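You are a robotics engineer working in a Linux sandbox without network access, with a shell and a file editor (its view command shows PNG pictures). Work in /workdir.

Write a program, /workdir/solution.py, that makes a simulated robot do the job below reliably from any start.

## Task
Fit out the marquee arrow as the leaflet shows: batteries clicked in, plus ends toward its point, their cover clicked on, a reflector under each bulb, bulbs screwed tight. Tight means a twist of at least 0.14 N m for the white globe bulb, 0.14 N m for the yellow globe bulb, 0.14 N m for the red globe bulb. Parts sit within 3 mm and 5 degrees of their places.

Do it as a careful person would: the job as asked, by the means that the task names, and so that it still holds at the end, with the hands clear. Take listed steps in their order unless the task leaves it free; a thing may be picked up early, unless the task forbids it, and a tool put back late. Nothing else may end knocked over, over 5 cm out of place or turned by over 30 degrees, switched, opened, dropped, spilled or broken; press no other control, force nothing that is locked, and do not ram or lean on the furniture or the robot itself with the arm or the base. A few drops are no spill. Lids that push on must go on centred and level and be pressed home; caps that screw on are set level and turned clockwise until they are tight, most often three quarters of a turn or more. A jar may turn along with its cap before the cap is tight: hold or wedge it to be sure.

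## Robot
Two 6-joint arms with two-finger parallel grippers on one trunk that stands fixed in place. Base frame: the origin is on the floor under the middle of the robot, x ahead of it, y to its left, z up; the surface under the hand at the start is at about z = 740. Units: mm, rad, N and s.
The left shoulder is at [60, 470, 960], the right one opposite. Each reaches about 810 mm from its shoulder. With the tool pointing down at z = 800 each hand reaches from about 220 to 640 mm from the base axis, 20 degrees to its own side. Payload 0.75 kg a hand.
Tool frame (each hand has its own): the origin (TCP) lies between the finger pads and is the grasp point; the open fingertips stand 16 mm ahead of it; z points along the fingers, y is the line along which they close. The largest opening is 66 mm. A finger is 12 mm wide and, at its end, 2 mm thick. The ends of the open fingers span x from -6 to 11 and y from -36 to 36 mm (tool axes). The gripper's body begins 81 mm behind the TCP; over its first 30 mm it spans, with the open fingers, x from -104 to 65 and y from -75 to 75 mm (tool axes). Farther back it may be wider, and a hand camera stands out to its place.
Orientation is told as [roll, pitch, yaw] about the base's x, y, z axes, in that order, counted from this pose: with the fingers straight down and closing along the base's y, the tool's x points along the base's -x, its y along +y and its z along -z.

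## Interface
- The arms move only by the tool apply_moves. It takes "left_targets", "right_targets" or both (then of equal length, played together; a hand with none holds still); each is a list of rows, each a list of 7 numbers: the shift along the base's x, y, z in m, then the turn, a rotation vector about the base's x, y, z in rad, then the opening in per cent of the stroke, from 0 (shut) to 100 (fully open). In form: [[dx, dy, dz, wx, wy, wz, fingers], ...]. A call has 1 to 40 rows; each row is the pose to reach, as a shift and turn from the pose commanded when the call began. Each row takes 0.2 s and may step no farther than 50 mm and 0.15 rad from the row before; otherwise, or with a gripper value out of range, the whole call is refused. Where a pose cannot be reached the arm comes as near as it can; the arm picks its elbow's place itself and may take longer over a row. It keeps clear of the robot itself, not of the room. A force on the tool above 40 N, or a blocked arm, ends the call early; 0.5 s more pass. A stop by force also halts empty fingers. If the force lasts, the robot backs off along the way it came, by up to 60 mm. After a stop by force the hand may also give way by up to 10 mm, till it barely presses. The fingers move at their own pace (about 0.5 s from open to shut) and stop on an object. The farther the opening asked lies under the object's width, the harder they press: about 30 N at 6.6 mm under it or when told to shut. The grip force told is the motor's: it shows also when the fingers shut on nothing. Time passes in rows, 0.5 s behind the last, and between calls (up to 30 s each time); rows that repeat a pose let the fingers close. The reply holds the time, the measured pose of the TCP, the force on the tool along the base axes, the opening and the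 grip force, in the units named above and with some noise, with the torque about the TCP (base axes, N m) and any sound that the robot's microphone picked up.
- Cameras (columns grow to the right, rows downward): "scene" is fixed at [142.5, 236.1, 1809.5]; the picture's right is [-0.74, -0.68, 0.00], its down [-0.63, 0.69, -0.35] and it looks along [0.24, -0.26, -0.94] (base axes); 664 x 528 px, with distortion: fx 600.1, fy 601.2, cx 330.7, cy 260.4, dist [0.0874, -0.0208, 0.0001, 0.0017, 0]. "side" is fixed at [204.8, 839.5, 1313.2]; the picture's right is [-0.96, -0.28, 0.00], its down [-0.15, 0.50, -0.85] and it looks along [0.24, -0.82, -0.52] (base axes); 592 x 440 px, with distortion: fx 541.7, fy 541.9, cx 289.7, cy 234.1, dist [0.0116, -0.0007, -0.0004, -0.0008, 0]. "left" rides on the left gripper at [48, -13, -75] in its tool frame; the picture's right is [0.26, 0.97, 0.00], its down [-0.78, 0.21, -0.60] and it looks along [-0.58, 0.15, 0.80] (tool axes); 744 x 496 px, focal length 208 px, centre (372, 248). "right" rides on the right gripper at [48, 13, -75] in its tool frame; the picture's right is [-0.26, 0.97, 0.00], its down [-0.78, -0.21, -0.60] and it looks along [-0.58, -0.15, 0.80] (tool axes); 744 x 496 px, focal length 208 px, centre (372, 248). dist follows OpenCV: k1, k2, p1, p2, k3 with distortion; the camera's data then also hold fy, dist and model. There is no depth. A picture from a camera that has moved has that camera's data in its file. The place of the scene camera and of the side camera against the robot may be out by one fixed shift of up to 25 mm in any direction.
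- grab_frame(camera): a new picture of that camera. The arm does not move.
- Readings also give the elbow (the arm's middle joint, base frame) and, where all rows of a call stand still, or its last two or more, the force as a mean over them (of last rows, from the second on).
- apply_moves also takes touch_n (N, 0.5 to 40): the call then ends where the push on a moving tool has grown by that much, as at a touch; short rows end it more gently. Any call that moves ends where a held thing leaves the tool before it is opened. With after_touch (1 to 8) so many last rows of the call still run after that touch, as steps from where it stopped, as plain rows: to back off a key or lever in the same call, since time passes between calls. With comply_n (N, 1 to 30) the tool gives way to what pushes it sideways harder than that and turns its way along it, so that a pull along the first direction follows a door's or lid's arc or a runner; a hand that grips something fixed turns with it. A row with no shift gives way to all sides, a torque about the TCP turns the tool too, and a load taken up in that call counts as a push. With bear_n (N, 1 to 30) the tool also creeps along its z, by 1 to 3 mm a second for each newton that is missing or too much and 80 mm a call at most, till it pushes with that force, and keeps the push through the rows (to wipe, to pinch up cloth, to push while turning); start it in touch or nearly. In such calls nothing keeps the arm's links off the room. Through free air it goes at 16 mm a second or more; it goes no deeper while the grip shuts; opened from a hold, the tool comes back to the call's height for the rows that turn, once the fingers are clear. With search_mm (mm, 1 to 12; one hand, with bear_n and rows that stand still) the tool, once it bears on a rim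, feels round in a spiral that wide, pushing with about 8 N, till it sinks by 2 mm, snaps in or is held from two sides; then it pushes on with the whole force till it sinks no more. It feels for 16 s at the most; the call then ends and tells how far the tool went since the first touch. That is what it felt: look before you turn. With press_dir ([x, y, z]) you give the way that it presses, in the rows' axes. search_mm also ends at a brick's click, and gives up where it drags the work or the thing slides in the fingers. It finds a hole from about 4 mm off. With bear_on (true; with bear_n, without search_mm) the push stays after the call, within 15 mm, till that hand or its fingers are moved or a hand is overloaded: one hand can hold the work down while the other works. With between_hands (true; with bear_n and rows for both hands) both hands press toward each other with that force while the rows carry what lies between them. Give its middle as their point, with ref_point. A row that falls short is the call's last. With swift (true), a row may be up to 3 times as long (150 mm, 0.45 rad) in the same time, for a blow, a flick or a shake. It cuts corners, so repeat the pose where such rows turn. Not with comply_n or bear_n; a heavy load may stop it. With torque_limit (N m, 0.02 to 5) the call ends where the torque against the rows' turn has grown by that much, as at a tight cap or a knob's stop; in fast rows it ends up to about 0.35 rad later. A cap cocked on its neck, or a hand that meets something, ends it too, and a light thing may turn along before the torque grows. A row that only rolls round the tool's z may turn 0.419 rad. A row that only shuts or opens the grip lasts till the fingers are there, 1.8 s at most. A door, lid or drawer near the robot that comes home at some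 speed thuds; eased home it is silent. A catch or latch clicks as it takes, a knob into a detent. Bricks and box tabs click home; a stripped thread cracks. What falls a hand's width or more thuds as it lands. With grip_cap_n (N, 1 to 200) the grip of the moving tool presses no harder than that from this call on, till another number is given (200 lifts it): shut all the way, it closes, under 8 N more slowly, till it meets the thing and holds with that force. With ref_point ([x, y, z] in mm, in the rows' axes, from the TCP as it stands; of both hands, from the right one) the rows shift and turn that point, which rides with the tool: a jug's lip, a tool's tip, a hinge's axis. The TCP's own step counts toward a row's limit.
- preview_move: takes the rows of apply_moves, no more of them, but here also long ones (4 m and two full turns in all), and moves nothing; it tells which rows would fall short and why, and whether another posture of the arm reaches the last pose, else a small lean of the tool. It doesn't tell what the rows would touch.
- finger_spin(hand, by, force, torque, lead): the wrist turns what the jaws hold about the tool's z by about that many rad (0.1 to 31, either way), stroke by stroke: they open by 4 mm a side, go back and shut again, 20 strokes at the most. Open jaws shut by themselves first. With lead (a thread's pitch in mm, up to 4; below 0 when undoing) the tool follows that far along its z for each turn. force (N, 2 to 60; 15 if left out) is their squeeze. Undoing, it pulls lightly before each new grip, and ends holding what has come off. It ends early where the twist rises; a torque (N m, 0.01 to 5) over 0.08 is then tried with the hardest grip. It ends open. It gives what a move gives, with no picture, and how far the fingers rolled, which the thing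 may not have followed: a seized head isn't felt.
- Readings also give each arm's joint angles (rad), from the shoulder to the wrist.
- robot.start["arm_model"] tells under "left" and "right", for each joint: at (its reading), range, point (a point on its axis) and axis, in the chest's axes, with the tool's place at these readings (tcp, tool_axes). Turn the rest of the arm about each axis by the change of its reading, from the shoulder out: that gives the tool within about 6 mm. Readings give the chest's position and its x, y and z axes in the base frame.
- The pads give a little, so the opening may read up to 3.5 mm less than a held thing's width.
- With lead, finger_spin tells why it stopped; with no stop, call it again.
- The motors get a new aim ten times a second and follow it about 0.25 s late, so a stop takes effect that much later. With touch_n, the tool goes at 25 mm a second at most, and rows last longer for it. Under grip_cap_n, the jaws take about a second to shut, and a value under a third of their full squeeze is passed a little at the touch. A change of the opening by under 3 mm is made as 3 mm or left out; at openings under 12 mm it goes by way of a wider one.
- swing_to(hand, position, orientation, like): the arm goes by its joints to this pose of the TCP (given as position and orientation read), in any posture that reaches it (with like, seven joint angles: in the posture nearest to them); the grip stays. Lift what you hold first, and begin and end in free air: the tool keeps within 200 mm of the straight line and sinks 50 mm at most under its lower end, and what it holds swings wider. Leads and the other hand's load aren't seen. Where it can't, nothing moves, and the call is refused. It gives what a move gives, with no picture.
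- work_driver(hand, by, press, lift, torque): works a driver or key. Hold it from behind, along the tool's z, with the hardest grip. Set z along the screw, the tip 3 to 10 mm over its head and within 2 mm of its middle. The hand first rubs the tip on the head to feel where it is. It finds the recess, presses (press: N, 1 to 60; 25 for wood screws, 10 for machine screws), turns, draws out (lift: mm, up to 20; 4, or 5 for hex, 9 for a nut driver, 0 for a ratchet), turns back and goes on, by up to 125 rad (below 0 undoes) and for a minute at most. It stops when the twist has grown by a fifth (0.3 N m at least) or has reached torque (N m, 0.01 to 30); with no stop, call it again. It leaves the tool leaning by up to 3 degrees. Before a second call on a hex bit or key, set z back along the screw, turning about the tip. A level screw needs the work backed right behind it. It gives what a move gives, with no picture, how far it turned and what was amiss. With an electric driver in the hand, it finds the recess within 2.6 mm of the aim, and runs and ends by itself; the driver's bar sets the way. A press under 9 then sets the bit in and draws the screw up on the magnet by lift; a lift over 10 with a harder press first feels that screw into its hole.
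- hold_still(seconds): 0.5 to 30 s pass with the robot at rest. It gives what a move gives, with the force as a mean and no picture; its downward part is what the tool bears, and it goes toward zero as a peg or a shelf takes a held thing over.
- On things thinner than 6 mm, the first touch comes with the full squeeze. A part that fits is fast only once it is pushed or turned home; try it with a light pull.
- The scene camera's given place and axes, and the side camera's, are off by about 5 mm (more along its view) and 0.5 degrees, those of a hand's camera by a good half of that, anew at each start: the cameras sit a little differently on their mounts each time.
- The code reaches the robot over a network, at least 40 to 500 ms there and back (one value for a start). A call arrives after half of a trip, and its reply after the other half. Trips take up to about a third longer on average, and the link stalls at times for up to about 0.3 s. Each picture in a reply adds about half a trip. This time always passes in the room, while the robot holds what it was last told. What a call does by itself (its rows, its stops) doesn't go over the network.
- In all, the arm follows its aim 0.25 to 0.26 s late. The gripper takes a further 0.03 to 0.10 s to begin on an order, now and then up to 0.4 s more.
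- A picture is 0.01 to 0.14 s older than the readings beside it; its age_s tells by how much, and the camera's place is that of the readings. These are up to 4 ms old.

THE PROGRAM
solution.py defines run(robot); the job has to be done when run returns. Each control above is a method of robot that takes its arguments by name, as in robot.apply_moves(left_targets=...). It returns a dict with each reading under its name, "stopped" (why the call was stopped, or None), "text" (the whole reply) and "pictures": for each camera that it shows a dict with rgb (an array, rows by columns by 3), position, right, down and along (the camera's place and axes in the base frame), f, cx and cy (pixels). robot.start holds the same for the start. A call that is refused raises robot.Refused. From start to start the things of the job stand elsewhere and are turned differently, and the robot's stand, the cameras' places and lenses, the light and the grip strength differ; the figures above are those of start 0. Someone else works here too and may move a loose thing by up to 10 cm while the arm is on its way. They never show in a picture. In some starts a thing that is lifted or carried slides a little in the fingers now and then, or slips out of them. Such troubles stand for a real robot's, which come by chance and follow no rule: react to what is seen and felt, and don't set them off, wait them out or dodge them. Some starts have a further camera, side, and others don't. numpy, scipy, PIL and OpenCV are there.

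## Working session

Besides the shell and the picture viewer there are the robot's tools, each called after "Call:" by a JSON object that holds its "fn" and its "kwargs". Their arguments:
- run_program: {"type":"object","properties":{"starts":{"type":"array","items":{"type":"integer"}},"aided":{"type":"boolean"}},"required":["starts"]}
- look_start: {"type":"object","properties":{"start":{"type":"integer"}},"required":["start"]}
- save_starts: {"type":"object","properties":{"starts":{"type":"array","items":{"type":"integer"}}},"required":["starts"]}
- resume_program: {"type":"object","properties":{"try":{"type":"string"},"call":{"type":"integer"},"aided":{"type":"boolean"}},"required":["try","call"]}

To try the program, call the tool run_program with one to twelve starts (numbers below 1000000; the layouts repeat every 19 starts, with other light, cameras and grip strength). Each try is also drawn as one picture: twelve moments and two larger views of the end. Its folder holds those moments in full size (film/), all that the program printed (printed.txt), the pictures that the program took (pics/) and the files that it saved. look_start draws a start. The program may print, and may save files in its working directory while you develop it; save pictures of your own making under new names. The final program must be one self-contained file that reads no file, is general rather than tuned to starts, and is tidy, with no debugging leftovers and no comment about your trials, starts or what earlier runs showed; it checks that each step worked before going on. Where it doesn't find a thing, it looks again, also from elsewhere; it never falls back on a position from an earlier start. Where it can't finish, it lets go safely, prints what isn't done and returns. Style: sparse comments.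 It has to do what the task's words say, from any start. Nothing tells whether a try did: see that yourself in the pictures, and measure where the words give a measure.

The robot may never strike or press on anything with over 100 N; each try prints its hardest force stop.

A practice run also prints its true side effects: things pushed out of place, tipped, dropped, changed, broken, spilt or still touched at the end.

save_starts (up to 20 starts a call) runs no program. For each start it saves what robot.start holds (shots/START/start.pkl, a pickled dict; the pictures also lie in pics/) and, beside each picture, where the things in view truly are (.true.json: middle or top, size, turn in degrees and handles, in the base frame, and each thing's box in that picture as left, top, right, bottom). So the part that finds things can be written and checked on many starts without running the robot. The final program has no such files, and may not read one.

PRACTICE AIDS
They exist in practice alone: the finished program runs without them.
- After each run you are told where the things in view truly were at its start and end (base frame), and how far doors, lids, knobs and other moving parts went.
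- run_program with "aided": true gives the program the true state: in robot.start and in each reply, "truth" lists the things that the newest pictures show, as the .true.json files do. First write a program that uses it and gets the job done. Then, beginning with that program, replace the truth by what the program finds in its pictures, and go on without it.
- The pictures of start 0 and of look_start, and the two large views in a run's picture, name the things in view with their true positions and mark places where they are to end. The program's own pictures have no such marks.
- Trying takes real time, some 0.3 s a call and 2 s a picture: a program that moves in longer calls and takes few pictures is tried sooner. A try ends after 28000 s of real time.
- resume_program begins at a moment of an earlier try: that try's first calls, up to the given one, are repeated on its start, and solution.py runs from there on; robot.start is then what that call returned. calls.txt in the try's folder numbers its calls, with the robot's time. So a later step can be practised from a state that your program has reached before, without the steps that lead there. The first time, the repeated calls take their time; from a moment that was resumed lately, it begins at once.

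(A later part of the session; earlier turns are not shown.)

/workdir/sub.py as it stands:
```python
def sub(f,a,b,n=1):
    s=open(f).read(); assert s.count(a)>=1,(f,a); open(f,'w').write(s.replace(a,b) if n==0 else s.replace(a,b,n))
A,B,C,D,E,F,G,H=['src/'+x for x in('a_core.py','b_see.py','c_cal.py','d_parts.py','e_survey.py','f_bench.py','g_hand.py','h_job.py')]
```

```bash
cd /workdir && for s in 38 39 40 42 44 45 47 51 52 53 55; do echo "== $s"; W=150 ./trc 031_start$s | grep -E "TROUBLE|tighten|GAVE|time |put down|weak" | cut -c1-150; done
```

```text
== 38
[92] put down [368.68 352.71 763.61] 2e-06 [-0.87 0.5 0.02] 1 -3
[381] tighten [-0.41 -0.11 0.03 0.23 0.23 0.33] 0.1 -0.849
[451] tighten [-0.38 -0.1 0.08 0.16 0.28 0.27 0.22 0.26 0.26 0.21 0.27 0.23] 0.1 -1.33
[524] tighten [-0.46 -0.15 0.01 0.24 0.2 0.23 0.23 0.23 0.18 0.25 0.23 0.19] 0.11 -1.15
[545] tighten [-0.42 -0.2 0.08 0.17 0.26 0.19 0.24 0.26 0.16 0.18 0.18 0.19] 0.11 -2.73
[562] tighten [-0.29 -0.15 0.06 0.18 0.19 0.21 0.2 0.34] 0.11 -2.55
[635] tighten [-0.44 -0.12 0.06 0.28 0.23 0.26 0.28 0.27 0.24 0.23 0.25 0.42] 0.1 -1.38
[657] put down [394.65 -287.95 769.04] 0.45 [0.91 0.17 0.37] 2 -3
[677] arrow weak 0.644 58
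[739] tighten [-0.3 -0.11 0.01 0.2 0.21 0.24 0.25 0.28 0.31] 0.09 -2.33
[767] time 1343.4 1321.2
== 39
[179] TROUBLE the reflector is not where it was seen
[301] put down [300.55 -241.27 763.51] 2e-06 [0.61 0.6 0.52] 1 -3
[332] arrow weak 0.654 51
[357] arrow weak 0.61 47
[364] tighten [0.28 0.51] 0.1 2.93
[438] tighten [-0.41 -0.16 0.04 0.17 0.25 0.25 0.25 0.25 0.25 0.25 0.25 0.26] 0.1 -1.37
[504] tighten [-0.35 -0.09 0.07 0.25 0.21 0.22 0.33] 0.08 -1.51
[573] tighten [-0.27 -0.15 0.09 0.24 0.21 0.23 0.23 0.22 0.25 0.18 0.23 0.21] 0.1 -1.1
[594] tighten [-0.39 -0.13 0.04 0.16 0.2 0.16 0.12 0.09 0.14 0.21 0.24 0.19] 0.1 -2.7
[611] tighten [-0.3 -0.13 0. 0.2 0.18 0.2 0.28 0.36] 0.1 -2.81
[679] tighten [-0.44 -0.28 0.05 0.27 0.25 0.22 0.27 0.23 0.25 0.27 0.35] 0.11 -1.18
[712] time 1119.5 1148.3
== 40
[370] arrow weak 0.648 59
[383] arrow weak 0.659 58
[396] arrow weak 0.651 56
[418] tighten [-0.36 -0.23 0. 0.19 0.24 0.23 0.43] 0.1 -1.53
[501] tighten [-0.32 -0.1 0.04 0.21 0.22 0.22 0.23 0.26 0.28 0.27 0.25 0.26] 0.08 -1.27
[567] tighten [-0.43 -0.16 0.06 0.25 0.24 0.51] 0.1 -1.17
[634] tighten [-0.28 -0.19 0.08 0.21 0.16 0.22 0.27 0.23 0.23 0.26 0.25 0.28] 0.08 -1.34
[725] tighten [-0.47 -0.33 -0.01 0.24 0.26 0.26 0.45] 0.1 -1.08
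[740] time 1382.4 743.1
== 42
[42] put down [440.31 349.34 763.18] 2e-06 [0.97 -0.26 0.] 1 -3
[127] TROUBLE the battery is not where it was seen
[341] put down [307. -334.7 768.38] 0.45 [-0.03 -0.95 0.31] 2 -3
[417] tighten [-0.35 -0.08 0.01 0.2 0.24 0.42] 0.1 1.7
[492] tighten [-0.33 -0.08 0.05 0.18 0.2 0.17 0.23 0.13 0.22 0.23 0.24 0.21] 0.1 -1.52
[510] tighten [-0.37 -0.18 0. 0.2 0.18 0.2 0.22 0.17 0.21 0.31] 0.1 -2.77
[580] tighten [-0.35 -0.07 0.09 0.16 0.22 0.19 0.24 0.51] 0.1 -1.08
[646] tighten [-0.37 -0.16 -0.01 0.19 0.18 0.45] 0.1 -1.06
[666] arrow weak 0.627 42
[682] arrow weak 0.597 40
[731] tighten [0.08 0.21 0.17 0.21 0.38] 0.1 2.98
[758] time 1199.4 1180.4
== 44
[215] TROUBLE the reflector is not where it was seen
[410] tighten [-0.43 -0.33 -0.17 0.19 0.25 0.24 0.24 0.23 0.44] 0.13 -1.33
[480] tighten [-0.31 -0.15 -0.05 0.2 0.21 0.18 0.21 0.2 0.22 0.18 0.42] 0.1 -1.2
[555] tighten [-0.34 -0.21 -0.03 0.21 0.21 0.24 0.23 0.51] 0.11 -1.2
[620] tighten [-0.45 -0.13 0.03 0.2 0.24 0.3] 0.1 -1.44
[642] put down [362.23 -264.49 768.22] 0.954 [-0.38 0.92 -0.04] 1 -3
[650] TROUBLE the white is not where it was seen
[726] tighten [0.14 0.17 0.17 0.22 0.19 0.21 0.23 0.22 0.24 0.24 0.25 0.23] 0.12 2.95
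[756] time 1325.6 465.4
== 45
[83] put down [285.07 413.38 763.44] 2e-06 [-0.97 0.25 0.02] 1 -3
[350] put down [293.19 -237.45 766.83] 0.15 [0.05 -0.94 0.35] 6 -3
[429] tighten [-0.48 -0.13 0.08 0.21 0.3] 0.11 -2.6
[501] tighten [-0.31 -0.16 -0.07 0.23 0.18 0.19 0.21 0.24 0.24 0.21 0.24 0.25] 0.1 -1.15
[573] tighten [-0.27 -0.1 -0.01 0.2 0.24 0.2 0.2 0.24 0.23 0.23 0.25 0.22] 0.1 -1.14
[640] tighten [-0.27 -0.18 0.02 0.25 0.5] 0.1 -1.1
[710] tighten [-0.18 0.18 0.32] 0.11 2.69
[726] time 1288.0 1310.0
== 47
[167] TROUBLE the cover is not where it was seen
[347] arrow weak 0.628 59
[385] arrow weak 0.613 49
[402] tighten [-0.43 -0.08 0.03 0.22 0.27 0.22 0.26 0.21 0.25 0.28 0.23 0.26] 0.1 -1.29
[469] tighten [-0.24 -0.23 0.06 0.22 0.24 0.26 0.39] 0.11 -1.18
[531] tighten [-0.28 -0.15 0.05 0.24 0.32] 0.08 -1.09
[594] tighten [-0.39 -0.21 -0.04 0.16 0.15 0.3] 0.16 -0.913
[610] put down [400.13 -462.77 767.05] 0.15 [-0.55 0.75 0.36] 4 -3
[672] tighten [0.45] 0.14 2.84
[690] time 1156.3 485.8
== 51
[470] tighten [-0.42 -0.14 0.01 0.21 0.19 0.18 0.47] 0.1 -1.14
[532] tighten [-0.3 -0.12 0.05 0.22 0.42] 0.11 -1.02
[602] tighten [-0.42 -0.28 0.01 0.21 0.25 0.22 0.22 0.43] 0.08 -1.35
[671] tighten [-0.48 -0.34 0. 0.13 0.24 0.22 0.24 0.21 0.21 0.17 0.21 0.25] 0.15 -1.19
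[688] tighten [-0.52 -0.18 0.01 0.17 0.16 0.17 0.18 0.32] 0.15 -2.74
[704] put down [392.11 -397.07 768.3] 0.45 [0.59 -0.71 0.39] 1 -3
[747] arrow weak 0.61 94
[790] tighten [-0.47 -0.17 -0.01 0.19 0.22 0.27 0.15 0.2 0.19 0.22 0.18 0.23] 0.12 -2.44
[810] tighten [-0.46 -0.11 0.1 0.18 0.21 0.24 0.17 0.22 0.18 0.19 0.34] 0.12 -2.55
[829] time 1233.8 521.6
== 52
[484] put down [343.72 -251.69 777.89] 0.421 [-0.45 0.78 0.43] 1 -3
[519] arrow weak 0.628 59
[532] arrow weak 0.638 60
[543] arrow weak 0.626 62
[556] tighten [0.16 0.22 0.23 0.24 0.21 0.24 0.26] 0.11 3.01
[619] tighten [-0.35 -0.11 0.23 0.28 0.28 0.31] 0.1 -1.21
[687] tighten [-0.42 -0.28 0.03 0.25 0.24 0.23 0.25 0.25 0.27 0.3] 0.07 -1.31
[759] tighten [-0.43 -0.27 0.05 0.15 0.2 0.22 0.16 0.19 0.21 0.19 0.18 0.21] 0.13 -1.32
[780] tighten [-0.33 -0.2 0.19 0.18 0.17 0.16 0.25 0.19 0.22 0.21 0.15 0.23] 0.13 -2.71
[797] tighten [-0.34 -0.18 0.03 0.15 0.18 0.22 0.25 0.37] 0.13 -2.78
[866] tighten [-0.31 -0.19 0.04 0.19 0.25 0.49] 0.1 -1.02
[883] time 1419.0 646.7
== 53
[402] put down [402.49 -229.76 774.33] 0.45 [-0.34 -0.88 0.32] 1 -3
[454] arrow weak 0.659 58
[466] arrow weak 0.648 57
[495] tighten [-0.32 -0.12 0.01 0.24 0.14 0.23 0.19 0.28 0.28 0.19 0.23 0.25] 0.095 -2.4
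[512] tighten [-0.33 -0.17 -0.01 0.19 0.26 0.21 0.2 0.46] 0.095 -2.51
[591] tighten [-0.31 -0.13 0.16 0.24 0.24 0.34] 0.11 -1.16
[654] tighten [-0.39 -0.31 0.08 0.23 0.34] 0.06 -1.38
[724] tighten [-0.43 -0.17 0.01 0.25 0.21 0.21 0.21 0.21 0.18 0.31] 0.1 -1.32
[739] put down [399.84 -286.66 769.72] 0.68 [-0.2 0.91 0.37] 1 -3
[808] tighten [0.1 0.21 0.21 0.23 0.23 0.16 0.22] 0.1 3
[825] tighten [-0.26 -0.19 0.15 0.21 0.24 0.35] 0.1 -2.58
[840] time 1370.4 569.3
== 55
[204] arrow weak 0.613 84
[438] tighten [-0.34 -0.14 0.06 0.18 0.22 0.27 0.17 0.24 0.2 0.19 0.23 0.19] 0.09 -1.2
[459] tighten [-0.32 -0.14 0.08 0.25 0.23 0.22 0.2 0.25 0.24 0.24 0.26 0.18] 0.09 -2.54
[479] tighten [-0.31 -0.2 0.21 0.21 0.25 0.19 0.25 0.19 0.27 0.28 0.49] 0.09 -2.63
[554] tighten [-0.31 -0.12 0.08 0.2 0.2 0.22 0.24 0.24 0.21 0.25 0.2 0.26] 0.1 -1.26
[622] tighten [-0.36 -0.17 -0.04 0.2 0.24 0.46] 0.1 -1.19
[626] arrow weak 0.659 110
[628] TROUBLE the white is not where it was seen
[644] TROUBLE the white is not seen in the hand
[645] put down [319.02 -265.5 767.76] 0.58 [0.74 0.57 0.36] 1 -3
[724] tighten [0.18 0.23 0.21 0.2 0.2 0.2 0.21 0.19 0.2 0.21 0.29] 0.12 2.97
[799] tighten [-0.36 -0.22 0.01 0.17 0.15 0.2 0.13 0.22 0.22 0.23 0.18 0.18] 0.1 -1.39
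[815] tighten [-0.31 -0.14 0.14 0.23 0.19 0.22 0.37] 0.1 -2.75
[845] time 1529.4 1553.3
```

```bash
cd /workdir && cat tmp/sub.py; ls tmp/e*.py | tail -3; cat src/a_core.py
```

```text
tmp/e6.py
tmp/e7.py
tmp/ed.py
"""Fits out the marquee arrow: batteries, cover, reflectors, bulbs."""
import copy
import itertools
import math
import re
from collections import namedtuple
from functools import cached_property, lru_cache

import cv2
import numpy as np
from scipy.optimize import least_squares
from scipy.sparse import csgraph, csr_matrix
from scipy.spatial.transform import Rotation

from harness import P, checkpoint, tb  #D
cv2.setNumThreads(1)

TABLE = 740.0
UP = np.array([0.0, 0.0, 1.0])
DOWNWARD = np.diag([-1.0, 1.0, -1.0])
STROKE, FINGERTIP = 66.0, 16.0
PLATE_FRONT, PLATE_TOP = 177.0, 834.0  # the plate that the arms stand on


class Trouble(Exception):
    """A step did not work."""


# ---------------------------------------------------------------- geometry

def vec(*values):
    return np.array(values, float)


def norm(v):
    return float(np.linalg.norm(v))


def unit(v):
    return v / (np.linalg.norm(v, axis=-1, keepdims=True) + 1e-12)


def rot(v):
    return cv2.Rodrigues(np.asarray(v, float))[0]


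def rotvec(R):
    return Rotation.from_matrix(R).as_rotvec()


def rot_y(a):
    c, s = math.cos(a), math.sin(a)
    return np.array([[c, 0, s], [0, 1, 0], [-s, 0, c]])


def rot_z(a):
    c, s = math.cos(a), math.sin(a)
    return np.array([[c, -s, 0], [s, c, 0], [0, 0, 1]])


def wrap(a):
    return (a + math.pi) % (2 * math.pi) - math.pi


def heading(v):
    return math.atan2(v[1], v[0])


def angle(a, b):
    return math.acos(np.clip(unit(a) @ unit(b), -1, 1))


def turn_onto(a, b):
    """The least rotation that takes direction a to direction b."""
    return rot(unit(np.cross(a, b)) * angle(a, b))


def framed(z, x):
    """The rotation with that z axis whose x axis is nearest to x."""
    y = unit(np.cross(z, x))
    return np.c_[np.cross(y, z), y, z]


class Pose:
    def __init__(self, p, R=None):
        self.p = np.array(p, float)
        self.R = np.eye(3) if R is None else R

    def __mul__(self, other):
        return Pose(self.p + self.R @ other.p, self.R @ other.R)

    def __call__(self, points):
        return np.asarray(points, float) @ self.R.T + self.p

    @property
    def inv(self):
        return Pose(-self.R.T @ self.p, self.R.T)

    @property
    def yaw(self):
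        return heading(self.R[:, 0])

    def shifted(self, d):
        return Pose(self.p + d, self.R)

    def turned(self, R, about):
        return Pose(about + R @ (self.p - about), R @ self.R)

    def nudged(self, x):
        return Pose(self.p + x[:3], rot(x[3:]) @ self.R)

    def minus(self, other):
        return np.r_[self.p - other.p, rotvec(self.R @ other.R.T)]


def flat(x, y, yaw, z=TABLE):
    return Pose([x, y, z], rot_z(yaw))


def pointing(p, yaw, lean=0.0):
    """Tool pose, fingers down, that leans toward its yaw about the closing line."""
    return Pose(p, rot_z(yaw) @ rot_y(-lean) @ DOWNWARD)


# -------------------------------------------------------------------- arms

class Chain:
    """Kinematics of one arm. Errors: 6 joint zeros, 3 shifts, 2 tilts, 3 lengths."""

    def __init__(self, model, chest, errors=np.zeros(14)):
        self.model, self.chest = model, chest
        points = np.array(model['point'])
        upper = points[3] - points[1]
        hand = np.array(model['tcp']) - points[5]
        side = model['axis'][0][2]
        self.signs = vec(side, 1, 1, side, 1, side)
        self.bend = math.atan2(norm(upper[:2]), upper[2]) - model['at'][1]
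        self.lengths = vec(norm(upper), norm(points[5] - points[3]), norm(hand)) + errors[11:]
        self.zeros = errors[:6]
        self.base = Pose(chest + points[1] + errors[6:9], rot(np.r_[errors[9:11], 0]))
        self.limits = np.delete(model['range'], 2, 0)

    def frames(self, q):
        q = q + self.zeros
        waist = self.base.R @ rot_z(q[0])
        elbow = self.base.p + self.lengths[0] * (waist @ rot_y(q[1] + self.bend))[:, 2]
        forearm = waist @ rot_y(q[1] + q[2]) @ rot_z(q[3])
        wrist = elbow + self.lengths[1] * forearm[:, 2]
        R = forearm @ rot_y(q[4]) @ rot_z(q[5])
        points = [self.base.p, self.base.p, elbow, wrist, wrist, wrist]
        axes = [waist[:, 2], waist[:, 1], waist[:, 1], forearm[:, 2], forearm[:, 1], R[:, 2]]
        return Pose(wrist + self.lengths[2] * R[:, 2], R), np.array(points), np.array(axes)

    def pose(self, q):
        return self.frames(q)[0]

    def jacobian(self, q):
        tool, points, axes = self.frames(q)
        return np.vstack([np.cross(axes, tool.p - points).T, axes.T])

    def span(self, tool):
        return norm(tool.p - self.lengths[2] * tool.R[:, 2] - self.base.p)

    def joints(self, tool, slack=1e-6):
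        """Elbow-up joint angles; out of reach the arm is stretched toward the pose."""
        tool = self.base.inv * tool
        a, b, c = self.lengths
        w = tool.p - c * tool.R[:, 2]
        d = min(norm(w), a + b - slack)
        q0 = heading(w)
        inner = math.acos(np.clip((a * a + d * d - b * b) / (2 * a * d), -1, 1))
        q1 = math.atan2(norm(w[:2]), w[2]) - inner - self.bend
        q2 = math.acos(np.clip((d * d - a * a - b * b) / (2 * a * b), -1, 1)) + self.bend
        M = (rot_z(q0) @ rot_y(q1 + q2)).T @ tool.R
        wrist = heading(M[:, 2]), math.acos(np.clip(M[2, 2], -1, 1)), math.atan2(M[2, 1], -M[2, 0])
        return vec(q0, q1, q2, *wrist) - self.zeros


class Arm:
    """Moves one arm in calibrated space and makes up for its joints' friction."""

    STIFFNESS = vec(150, 235, 235, 20, 20, 10)
    NOISE = vec(1.2, 2.0, 2.5, 4.0, 3.5, 4.0) * 1e-3
    SPAN = 594.0

    def __init__(self, robot, name):
        start = robot.start
        self.robot, self.name = robot, name
        self.side = 1 if name == 'left' else -1
        self.nominal = self.chain = Chain(start['arm_model'][name], np.array(start['chest position']))
        along = unit(vec(-0.5766, 0.1528 * self.side, 0.8026))
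        right = unit(np.cross(np.cross(along, [0.256 * self.side, 0.9667, 0]), along))
        self.nominal_mount = self.mount = Pose([48.2, -12.75 * self.side, -75.0],
                                               np.c_[right, np.cross(along, right), along])
        self.opening = STROKE
        self.read(start)
        self.command = Pose(self.nominal.pose(self.q).p, DOWNWARD)
        self.aim = self.nominal.joints(self.command)
        self.bias, self.play = np.zeros(6), vec(5.5, 12, 7.5, 2, 1.5, 4) * 1e-3
        self.bias = self.aim - self.aim_for(self.q)
        self.doubt = np.tile(np.diag([0.01, 0.002]) ** 2, (6, 1, 1))
        self.lost, self.clicked, self.held, self.load = False, False, None, np.zeros(6)

    @property
    def tool(self):
        return self.chain.pose(self.q)

    def read(self, reply):
        def get(key):
            return np.array(reply[f'{self.name}_{key}'], float)

        turn = Rotation.from_euler('xyz', get('orientation')).as_matrix()
        self.q = self.nominal.joints(Pose(get('position'), turn @ DOWNWARD))
        self.width = float(get('width'))
        self.force, self.torque = get('wrist_force'), get('torque')
        self.reply = reply

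    def reaches(self, tool, margin=0.0):
        if self.chain.span(tool) > self.SPAN - margin:
            return False
        q = self.chain.joints(tool)
        inside = (q > self.chain.limits[:, 0] + 0.1) & (q < self.chain.limits[:, 1] - 0.1)
        if not (inside.all() and q[4] > 0.3 and abs(q[3]) < 1.5):
            return False
        if tool.p[0] > PLATE_FRONT + 160:
            return True
        points = self.nominal.pose(q)(gripper_points(STROKE))
        return not ((points[:, 0] < PLATE_FRONT + 8) & (points[:, 2] < PLATE_TOP + 8)).any()

    def line(self, q, goal, pace=45.0):
        """Joint rows of an eased straight move from the joints q."""
        start, end = self.chain.pose(q), self.chain.joints(goal, 3.0)
        change = goal.minus(start)
        lean = np.cross(start.R[:, 2], goal.R[:, 2])
        lean = unit(lean) * angle(start.R[:, 2], goal.R[:, 2])
        steps = max(norm(change[:3]) / pace, norm(change[3:]) / 0.14, np.abs(end - q).max() / 0.2)
        count = int(1.3 * steps) + 2
        rows = []
        for t in np.linspace(0, 1, count + 1)[1:]:
            s = t + 0.3 * t * t * (1 - t) * 3 - 0.3 * t * (1 - t) ** 2
            row = self.chain.joints(Pose(start.p + s * change[:3], rot(s * lean) @ start.R), 3.0)
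            row[5] = q[5] + s * (end[5] - q[5])
            rows.append(row)
        return rows

    def stretch(self, q):
        """How much more than usual the arm's own weight loads the shoulder."""
        wrist = self.nominal.frames(q)[1][3] - self.nominal.base.p
        return vec(0, norm(wrist[:2]) / 555 - 0.72, 0, 0, 0, 0)

    def aim_for(self, q, way=0):
        """The motor aims under which the joints, coming that way, stop at q."""
        stretch = self.stretch(q)
        return q + self.bias - 0.04 * stretch + way * (1 + stretch) * self.play

    def aims(self, rows):
        """Motor aims that lead each joint through its friction; and each joint's last way."""
        aims, last, aim, way = [], self.q, self.aim - self.load, np.zeros(6)
        for row in rows:
            moving = np.abs(row - last) > 7e-4
            way = np.where(moving, np.sign(row - last), way)
            aim = np.where(moving, self.aim_for(row, way), aim)
            last = np.where(moving, row, last)
            aims.append(aim)
        return aims, way

    def strain(self, q, force):
        return self.chain.jacobian(q)[:3].T @ force / 1000 / self.STIFFNESS

    def send(self, aims, opening=None, **options):
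        """Plays motor aims, split to the robot's limits; returns why it stopped, if it did."""
        if opening is not None:
            self.opening = min(opening, STROKE)
        rows, last = [], self.aim
        for aim in aims:
            step = self.nominal.pose(aim).minus(self.nominal.pose(last))
            rolls = np.abs(aim - last)[:5].max() < 1e-9
            turn = abs(aim - last)[5] / 0.4 if rolls else norm(step[3:]) / 0.145
            parts = int(max(norm(step[:3]) / 48, turn)) + 1
            rows += [last + (aim - last) * (k + 1) / parts for k in range(parts)]
            last = aim
        while rows:
            targets = []
            for aim in rows[:40]:
                change = self.nominal.pose(aim).minus(self.command)
                if norm(change[3:]) > 2.9:
                    break
                targets.append([*(change[:3] / 1000), *change[3:], 100 * self.opening / STROKE])
            try:
                reply = self.robot.apply_moves(**{self.name + '_targets': targets}, **options)
            except self.robot.Refused as refusal:
                raise Trouble(str(refusal))
            self.aim = rows[len(targets) - 1]
            self.command = self.nominal.pose(self.aim)
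            rows = rows[len(targets):]
            self.read(reply)
            self.clicked |= bool(re.search('heard.*(snap|click)', reply['text']))
            if reply['stopped']:
                self.resync()
                return reply['stopped']
        return None

    def resync(self):
        """Guesses the robot's commanded pose after the robot itself has changed it."""
        self.aim, self.lost, self.load = self.aim_for(self.q), True, np.zeros(6)
        self.command = self.nominal.pose(self.aim)

    def follow(self, rows, opening=None, force=None, **options):
        """Moves through joint rows against a force; with none it learns the joints' sag and friction."""
        before = self.q
        aims, way = self.aims(rows)
        forces = np.broadcast_to(0 if force is None else force, (len(rows), 3))
        loads = np.array([self.strain(row, force) for row, force in zip(rows, forces)])
        self.load = loads[-1]
        stopped = self.send(aims + loads, opening, **options)
        if force is None and not stopped:
            if not self.lost and norm(self.tool.p - self.chain.pose(rows[-1]).p) > 30:
                self.resync()
                return 'the arm fell short'
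            self.learn(way, np.abs(np.array(rows) - before).max(0))
        return stopped

    def learn(self, way, travel):
        if self.lost:
            self.aim, self.lost = self.aim_for(self.q, way), False
            self.command = self.nominal.pose(self.aim)
            self.doubt[:, 0, 0] += (2 * self.NOISE + self.play * (way == 0)) ** 2
            return
        self.doubt[:, 0, 0] += (0.25 * self.NOISE) ** 2 + (0.012 * min(travel[:5].max(), 0.4)) ** 2
        self.doubt[:, 1, 1] += (0.002 * min(travel[:5].max(), 0.4)) ** 2
        surprises = self.aim - self.aim_for(self.q, way)
        for k in np.flatnonzero(way):
            h = vec(1, way[k])
            gain = self.doubt[k] @ h / (h @ self.doubt[k] @ h + self.NOISE[k] ** 2)
            self.bias[k] += gain[0] * surprises[k]
            self.play[k] = max(0, self.play[k] + gain[1] * surprises[k])
            self.doubt[k] -= np.outer(gain, h @ self.doubt[k])

    def move(self, *goals, opening=None, pace=45.0, force=None):
        rows = [self.q]
        for goal in goals:
            rows += self.line(rows[-1], goal, pace)
        stopped = self.follow(rows[1:], opening, force)
        if stopped:
            raise Trouble(stopped)

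    def settle(self, goal, within=0.6, tries=4):
        """Corrects the pose until the tool is within so many mm of the goal."""
        for _ in range(tries):
            error = self.tool.minus(goal)
            if norm(error[:3] * [1, 1, 0.5]) + 30 * norm(error[3:]) < within + 0.15:
                break
            self.move(goal, pace=12.0)

    def bear(self, q, force):
        """Presses with a force from where the joints q would put the tool."""
        self.load = self.strain(q, force)
        aim = self.aim_for(q) + self.load
        return self.send([(self.aim + aim) / 2, aim])

    def relax(self):
        return self.bear(self.q, np.zeros(3))

    def grip(self, opening, force=200):
        self.send([self.aim] * 2, opening, grip_cap_n=force)

    def look(self):
        picture = self.robot.grab_frame(camera=self.name)['pictures'][self.name]
        view = View(picture)
        self.q = view.q = self.nominal.joints(view.pose * self.nominal_mount.inv)
        view.arm, view.width = self, self.width
        view.pose = self.tool * self.mount
        return viewcat: tmp/sub.py: No such file or directory
```

```bash
cd /workdir && find . -name sub.py -not -path './runs/*' | xargs -I{} sh -c 'echo {}; cat {}'; cat py; cat src/e_survey.py
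```

```text
./sub.py
def sub(f,a,b,n=1):
    s=open(f).read(); assert s.count(a)>=1,(f,a); open(f,'w').write(s.replace(a,b) if n==0 else s.replace(a,b,n))
A,B,C,D,E,F,G,H=['src/'+x for x in('a_core.py','b_see.py','c_cal.py','d_parts.py','e_survey.py','f_bench.py','g_hand.py','h_job.py')]
#!/bin/bash
PYTHONPATH=/workdir/dev:/workdir/tmp:$PYTHONPATH exec python3 "$@"


# -------------------------------------------------------------- the survey

PIXEL = 2.0
GRID = np.stack(np.meshgrid(np.arange(60, 900, PIXEL), np.arange(-760, 760, PIXEL), indexing='ij'), -1)


def lifted(xy, z):
    xy = np.asarray(xy, float)
    return np.concatenate([xy, np.full(xy.shape[:-1] + (1,), z)], -1)


def from_above(view, z):
    """The picture laid on a level plane, and where it is valid."""
    uv = view.project(lifted(GRID, z))
    ahead = (lifted(GRID, z) - view.pose.p) @ view.pose.R[:, 2] > 1
    return sample(view.rgb, uv), (sample(view.hidden, uv) == 0) & ahead


def stencil(layers, yaw, radius):
    """A filter that takes a weighted mean over each of some regions: (weight, test of x and y)."""
    steps = np.arange(-int(radius / PIXEL), int(radius / PIXEL) + 1) * PIXEL
    x, y = np.meshgrid(steps, steps, indexing='ij')
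    x, y = x * math.cos(yaw) + y * math.sin(yaw), y * math.cos(yaw) - x * math.sin(yaw)
    return np.float32(sum(weight * test(x, y) / test(x, y).sum() for weight, test in layers))


def match(terms, yaws, radius):
    """The best score over yaws, at each place, of (map, layers) terms; and that yaw."""
    best, turn = np.full(GRID.shape[:2], -9, np.float32), np.zeros(GRID.shape[:2])
    for yaw in yaws:
        score = sum(cv2.filter2D(np.float32(image), -1, stencil(layers, yaw, radius), borderType=cv2.BORDER_CONSTANT)
                    for image, layers in terms)
        turn[score > best] = yaw
        best = np.maximum(best, score)
    return best, turn


def peaks(score, turn, z, least, apart, most):
    score, found = score.copy(), []
    while len(found) < most and score.max() > least:
        k = np.unravel_index(np.argmax(score), score.shape)
        found.append((float(score[k]), flat(*GRID[k], turn[k], z)))
        score[np.linalg.norm(GRID - GRID[k], axis=-1) < apart] = -9
    return found


def depth_inside(polygon, xy):
    """Distance from a polygon's edge, below zero outside."""
    xy = np.asarray(xy, float)[..., :2]
    nearest, inside = np.full(xy.shape[:-1], np.inf), np.zeros(xy.shape[:-1], bool)
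    for a, b in zip(polygon[:, :2], np.roll(polygon[:, :2], -1, 0)):
        d, e = xy - a, b - a
        t = np.clip(d @ e / (e @ e), 0, 1)
        nearest = np.minimum(nearest, np.hypot(d[..., 0] - t * e[0], d[..., 1] - t * e[1]))
        crosses = (a[1] > xy[..., 1]) != (b[1] > xy[..., 1])
        inside ^= crosses & ((d[..., 0] * e[1] - d[..., 1] * e[0]) * e[1] < 0)
    return np.where(inside, nearest, -nearest)


def find_arrow(view, fitted=(), spread=(8, 8, 15, 0.01, 0.01, 0.05)):
    """The arrow's pose as this view has it, or None."""
    image, valid = from_above(view, ARROW_FOOT + 12)
    red = np.clip(strength(image, 'red') / (image.mean(-1) + 20) * 4 - 0.3, 0, 1) * valid
    red = cv2.GaussianBlur(red, (0, 0), 1.5)
    steps = np.arange(-210, 211, 1.0)
    depth = np.float32(depth_inside(OUTLINE, np.stack(np.meshgrid(steps, steps, indexing='ij'), -1)))

    def band(low, high):
        return lambda x, y: np.abs(sample(depth, np.stack([y, x], -1) + 210) - (low + high) / 2) < (high - low) / 2

    layers = [(1, band(-2, 5)), (-1, band(14, 30))]
    found = peaks(*match([(red, layers)], np.radians(np.arange(0, 360, 3)), 205), ARROW_FOOT, 0.08, 60, 2)
    fits = [Fit([view], arrow_model(fitted), pose, spread, (6, 4, 3, 2)) for _, pose in found]
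    return max((fit for fit in fits if fit.score > 0.35), key=lambda fit: fit.count, default=None)


# Colours against the table's grey: ranges of log(red / green), log(blue / green), log(brightness).
COLOURS = {'table': ((-0.05, 0.05), (-0.06, 0.06), (-0.45, 0.15)),
           'red': ((0.7, 9), (-0.8, 0.4), (-1.5, 0.6)),
           'yellow': ((0.02, 0.38), (-9, -0.7), (-1.0, 0.7)),
           'white': ((-0.09, 0.06), (-0.06, 0.14), (0.2, 9)),
           'silver': ((-0.1, 0.03), (0.015, 0.16), (-0.15, 9)),
           'paper': ((-0.09, 0.09), (-0.08, 0.14), (0.3, 9)),
           'cloth': ((0.36, 0.9), (-9, -0.45), (-1.6, 0.4)),
           'green': ((-9, -0.2), (-0.7, 0), (-1.5, 0.5)),
           'dark': ((-0.25, 0.12), (-0.12, 0.3), (-9, -0.65)),
           'wood': ((0.035, 0.35), (-0.5, -0.09), (-1.0, 0.6)),
           'rack': ((0.13, 0.35), (-0.5, -0.12), (-1.0, -0.15))}
TRAYS = {'left': (160, 115), 'right': (140, 115)}
TRAY_FLOOR, TRAY_RIM, RACK_TOP = TABLE + 4, TABLE + 13, TABLE + 19


def share(rgb, grey, colour):
    """How well each pixel has a colour, from 0 to 1."""
    rgb = (rgb + 2) / (grey + 2)
    values = np.log(rgb[..., 0] / rgb[..., 1]), np.log(rgb[..., 2] / rgb[..., 1]), np.log(rgb.mean(-1))
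    result = 1.0
    for value, (low, high), soft in zip(values, COLOURS[colour], (0.04, 0.05, 0.16)):
        result = result * np.clip(np.minimum(value - low, high - value) / soft + 0.5, 0, 1)
    return result


def box(half_x, half_y, x0=0.0):
    return lambda x, y: (np.abs(x - x0) <= half_x) & (np.abs(y) <= half_y)


def frame(half_x, half_y, low, high, x0=0.0):
    return lambda x, y: box(half_x + high, half_y + high, x0)(x, y) & ~box(half_x + low, half_y + low, x0)(x, y)


def ring(low, high):
    return lambda x, y: (np.hypot(x, y) >= low) & (np.hypot(x, y) <= high)


def rectangle(half_x, half_y, x0=0.0):
    return np.array([[x0 + sx * half_x, sy * half_y, 0] for sx, sy in ((-1, -1), (1, -1), (1, 1), (-1, 1))], float)


def tray_model(half):
    def edges(eye):
        corners, parts = rectangle(*half), []
        for a, b in zip(corners, np.roll(corners, -1, 0)):
            out = np.cross(unit(b - a), UP)
            z = UP * (0 if (eye - a) @ out > 0 else TRAY_RIM - TABLE)
            parts.append(segment(a + z, b + z, out, 30, 'wood'))
        return merged(parts)
    return edges


class Survey:
    """Finds things in a picture from above, by colour and shape."""

    def __init__(self, view, bare):
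        """bare: points of the table on which nothing lies."""
        bare = bare[view.sees(bare)] if view.sees(bare).any() else bare
        self.view, self.grey, self.planes = view, np.median(sample(view.rgb, view.project(bare)), 0), {}

    def plane(self, z):
        if z not in self.planes:
            self.planes[z] = from_above(self.view, z)
        return self.planes[z]

    def colour(self, name, z):
        image, valid = self.plane(z)
        return share(image, self.grey * (self.light if name in ('white', 'paper') else 1), name) * valid

    @cached_property
    def light(self):
        """How bright the table is at each place, against its grey."""
        bare, brightness = self.colour('table', TABLE), self.plane(TABLE)[0].mean(-1) / self.grey.mean()
        lit, weight = (cv2.GaussianBlur(np.float32(image), (0, 0), 50 / PIXEL) + 0.03 for image in (bare * brightness, bare))
        return (lit / weight)[..., None]

    def tray(self, name):
        half = TRAYS[name]
        terms = [(self.colour('wood', TRAY_FLOOR + 2), [(1, frame(*half, -30, -2)), (-1, frame(*half, 4, 24))]),
                 (self.colour('rack', RACK_TOP), [(0.7 if name == 'right' else -0.7, box(66, 96, 45))])]
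        found = peaks(*match(terms, np.radians(np.arange(0, 360, 4)), 230), TABLE, 0.35, 100, 1)
        return found and Fit([self.view], tray_model(half), found[0][1], [5, 5, 0.1, 1e-3, 1e-3, 0.04], (5, 3, 2)).pose

    def clutter(self, z=TABLE):
        """Where the leaflet's board or a cloth stands or hides a level plane."""
        image = np.uint8(self.colour('paper', z) + self.colour('cloth', z) > 0.5)
        outlines, _ = cv2.findContours(cv2.morphologyEx(image, cv2.MORPH_OPEN, np.ones((3, 3), np.uint8)),
                                       cv2.RETR_EXTERNAL, cv2.CHAIN_APPROX_SIMPLE)
        image[:] = 0
        for outline in outlines:
            if cv2.contourArea(outline) * PIXEL ** 2 > 70 ** 2:
                cv2.fillConvexPoly(image, cv2.convexHull(outline), 1)
        return image

    def things(self, kind, region):
        """Scores and rough poses of loose parts of a kind within a region of the map."""
        def found(terms, z, radius, least, apart):
            score, turn = match(terms, yaws, radius)
            return peaks(score * region * (widened(self.clutter(z), 6) == 0), turn, z, least, apart, 8)

        yaws, z = [0.0], TABLE + 12
        white = self.colour('white', z)
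        if kind == 'battery':
            yaws = np.radians(np.arange(0, 360, 10))
            green = self.colour('green', z)
            terms = [(green, [(0.8, box(14, 4, -8)), (-1, frame(17, 7, 3, 9, -8))]),
                     (white, [(0.3, box(5, 4, 16)), (-0.6, frame(25, 7, 4, 14))])]
        elif kind == 'cover':
            yaws = np.radians(np.arange(0, 180, 6))
            terms = [(self.colour('dark', z), [(1, box(30, 26)), (-1.2, frame(32, 28, 5, 14))]),
                     (white, [(-0.6, frame(32, 28, 5, 14))])]
        elif kind == 'reflector':
            silver = np.maximum(white, self.colour('silver', z))
            terms = [(silver, [(1, ring(13, 22)), (-0.4, ring(0, 6)), (-0.8, ring(29, 36))])]
        else:
            layers = [(0.6, ring(0, 7)), (0.4, ring(8, 16)), (-1, ring(24, 32))]
            return [peak for z in (TABLE + 21, TABLE + 43) for peak in found([(self.colour(kind, z), layers)], z, 34, 0.33, 30)]
        return found(terms, z, 64, 0.3, 25)
```

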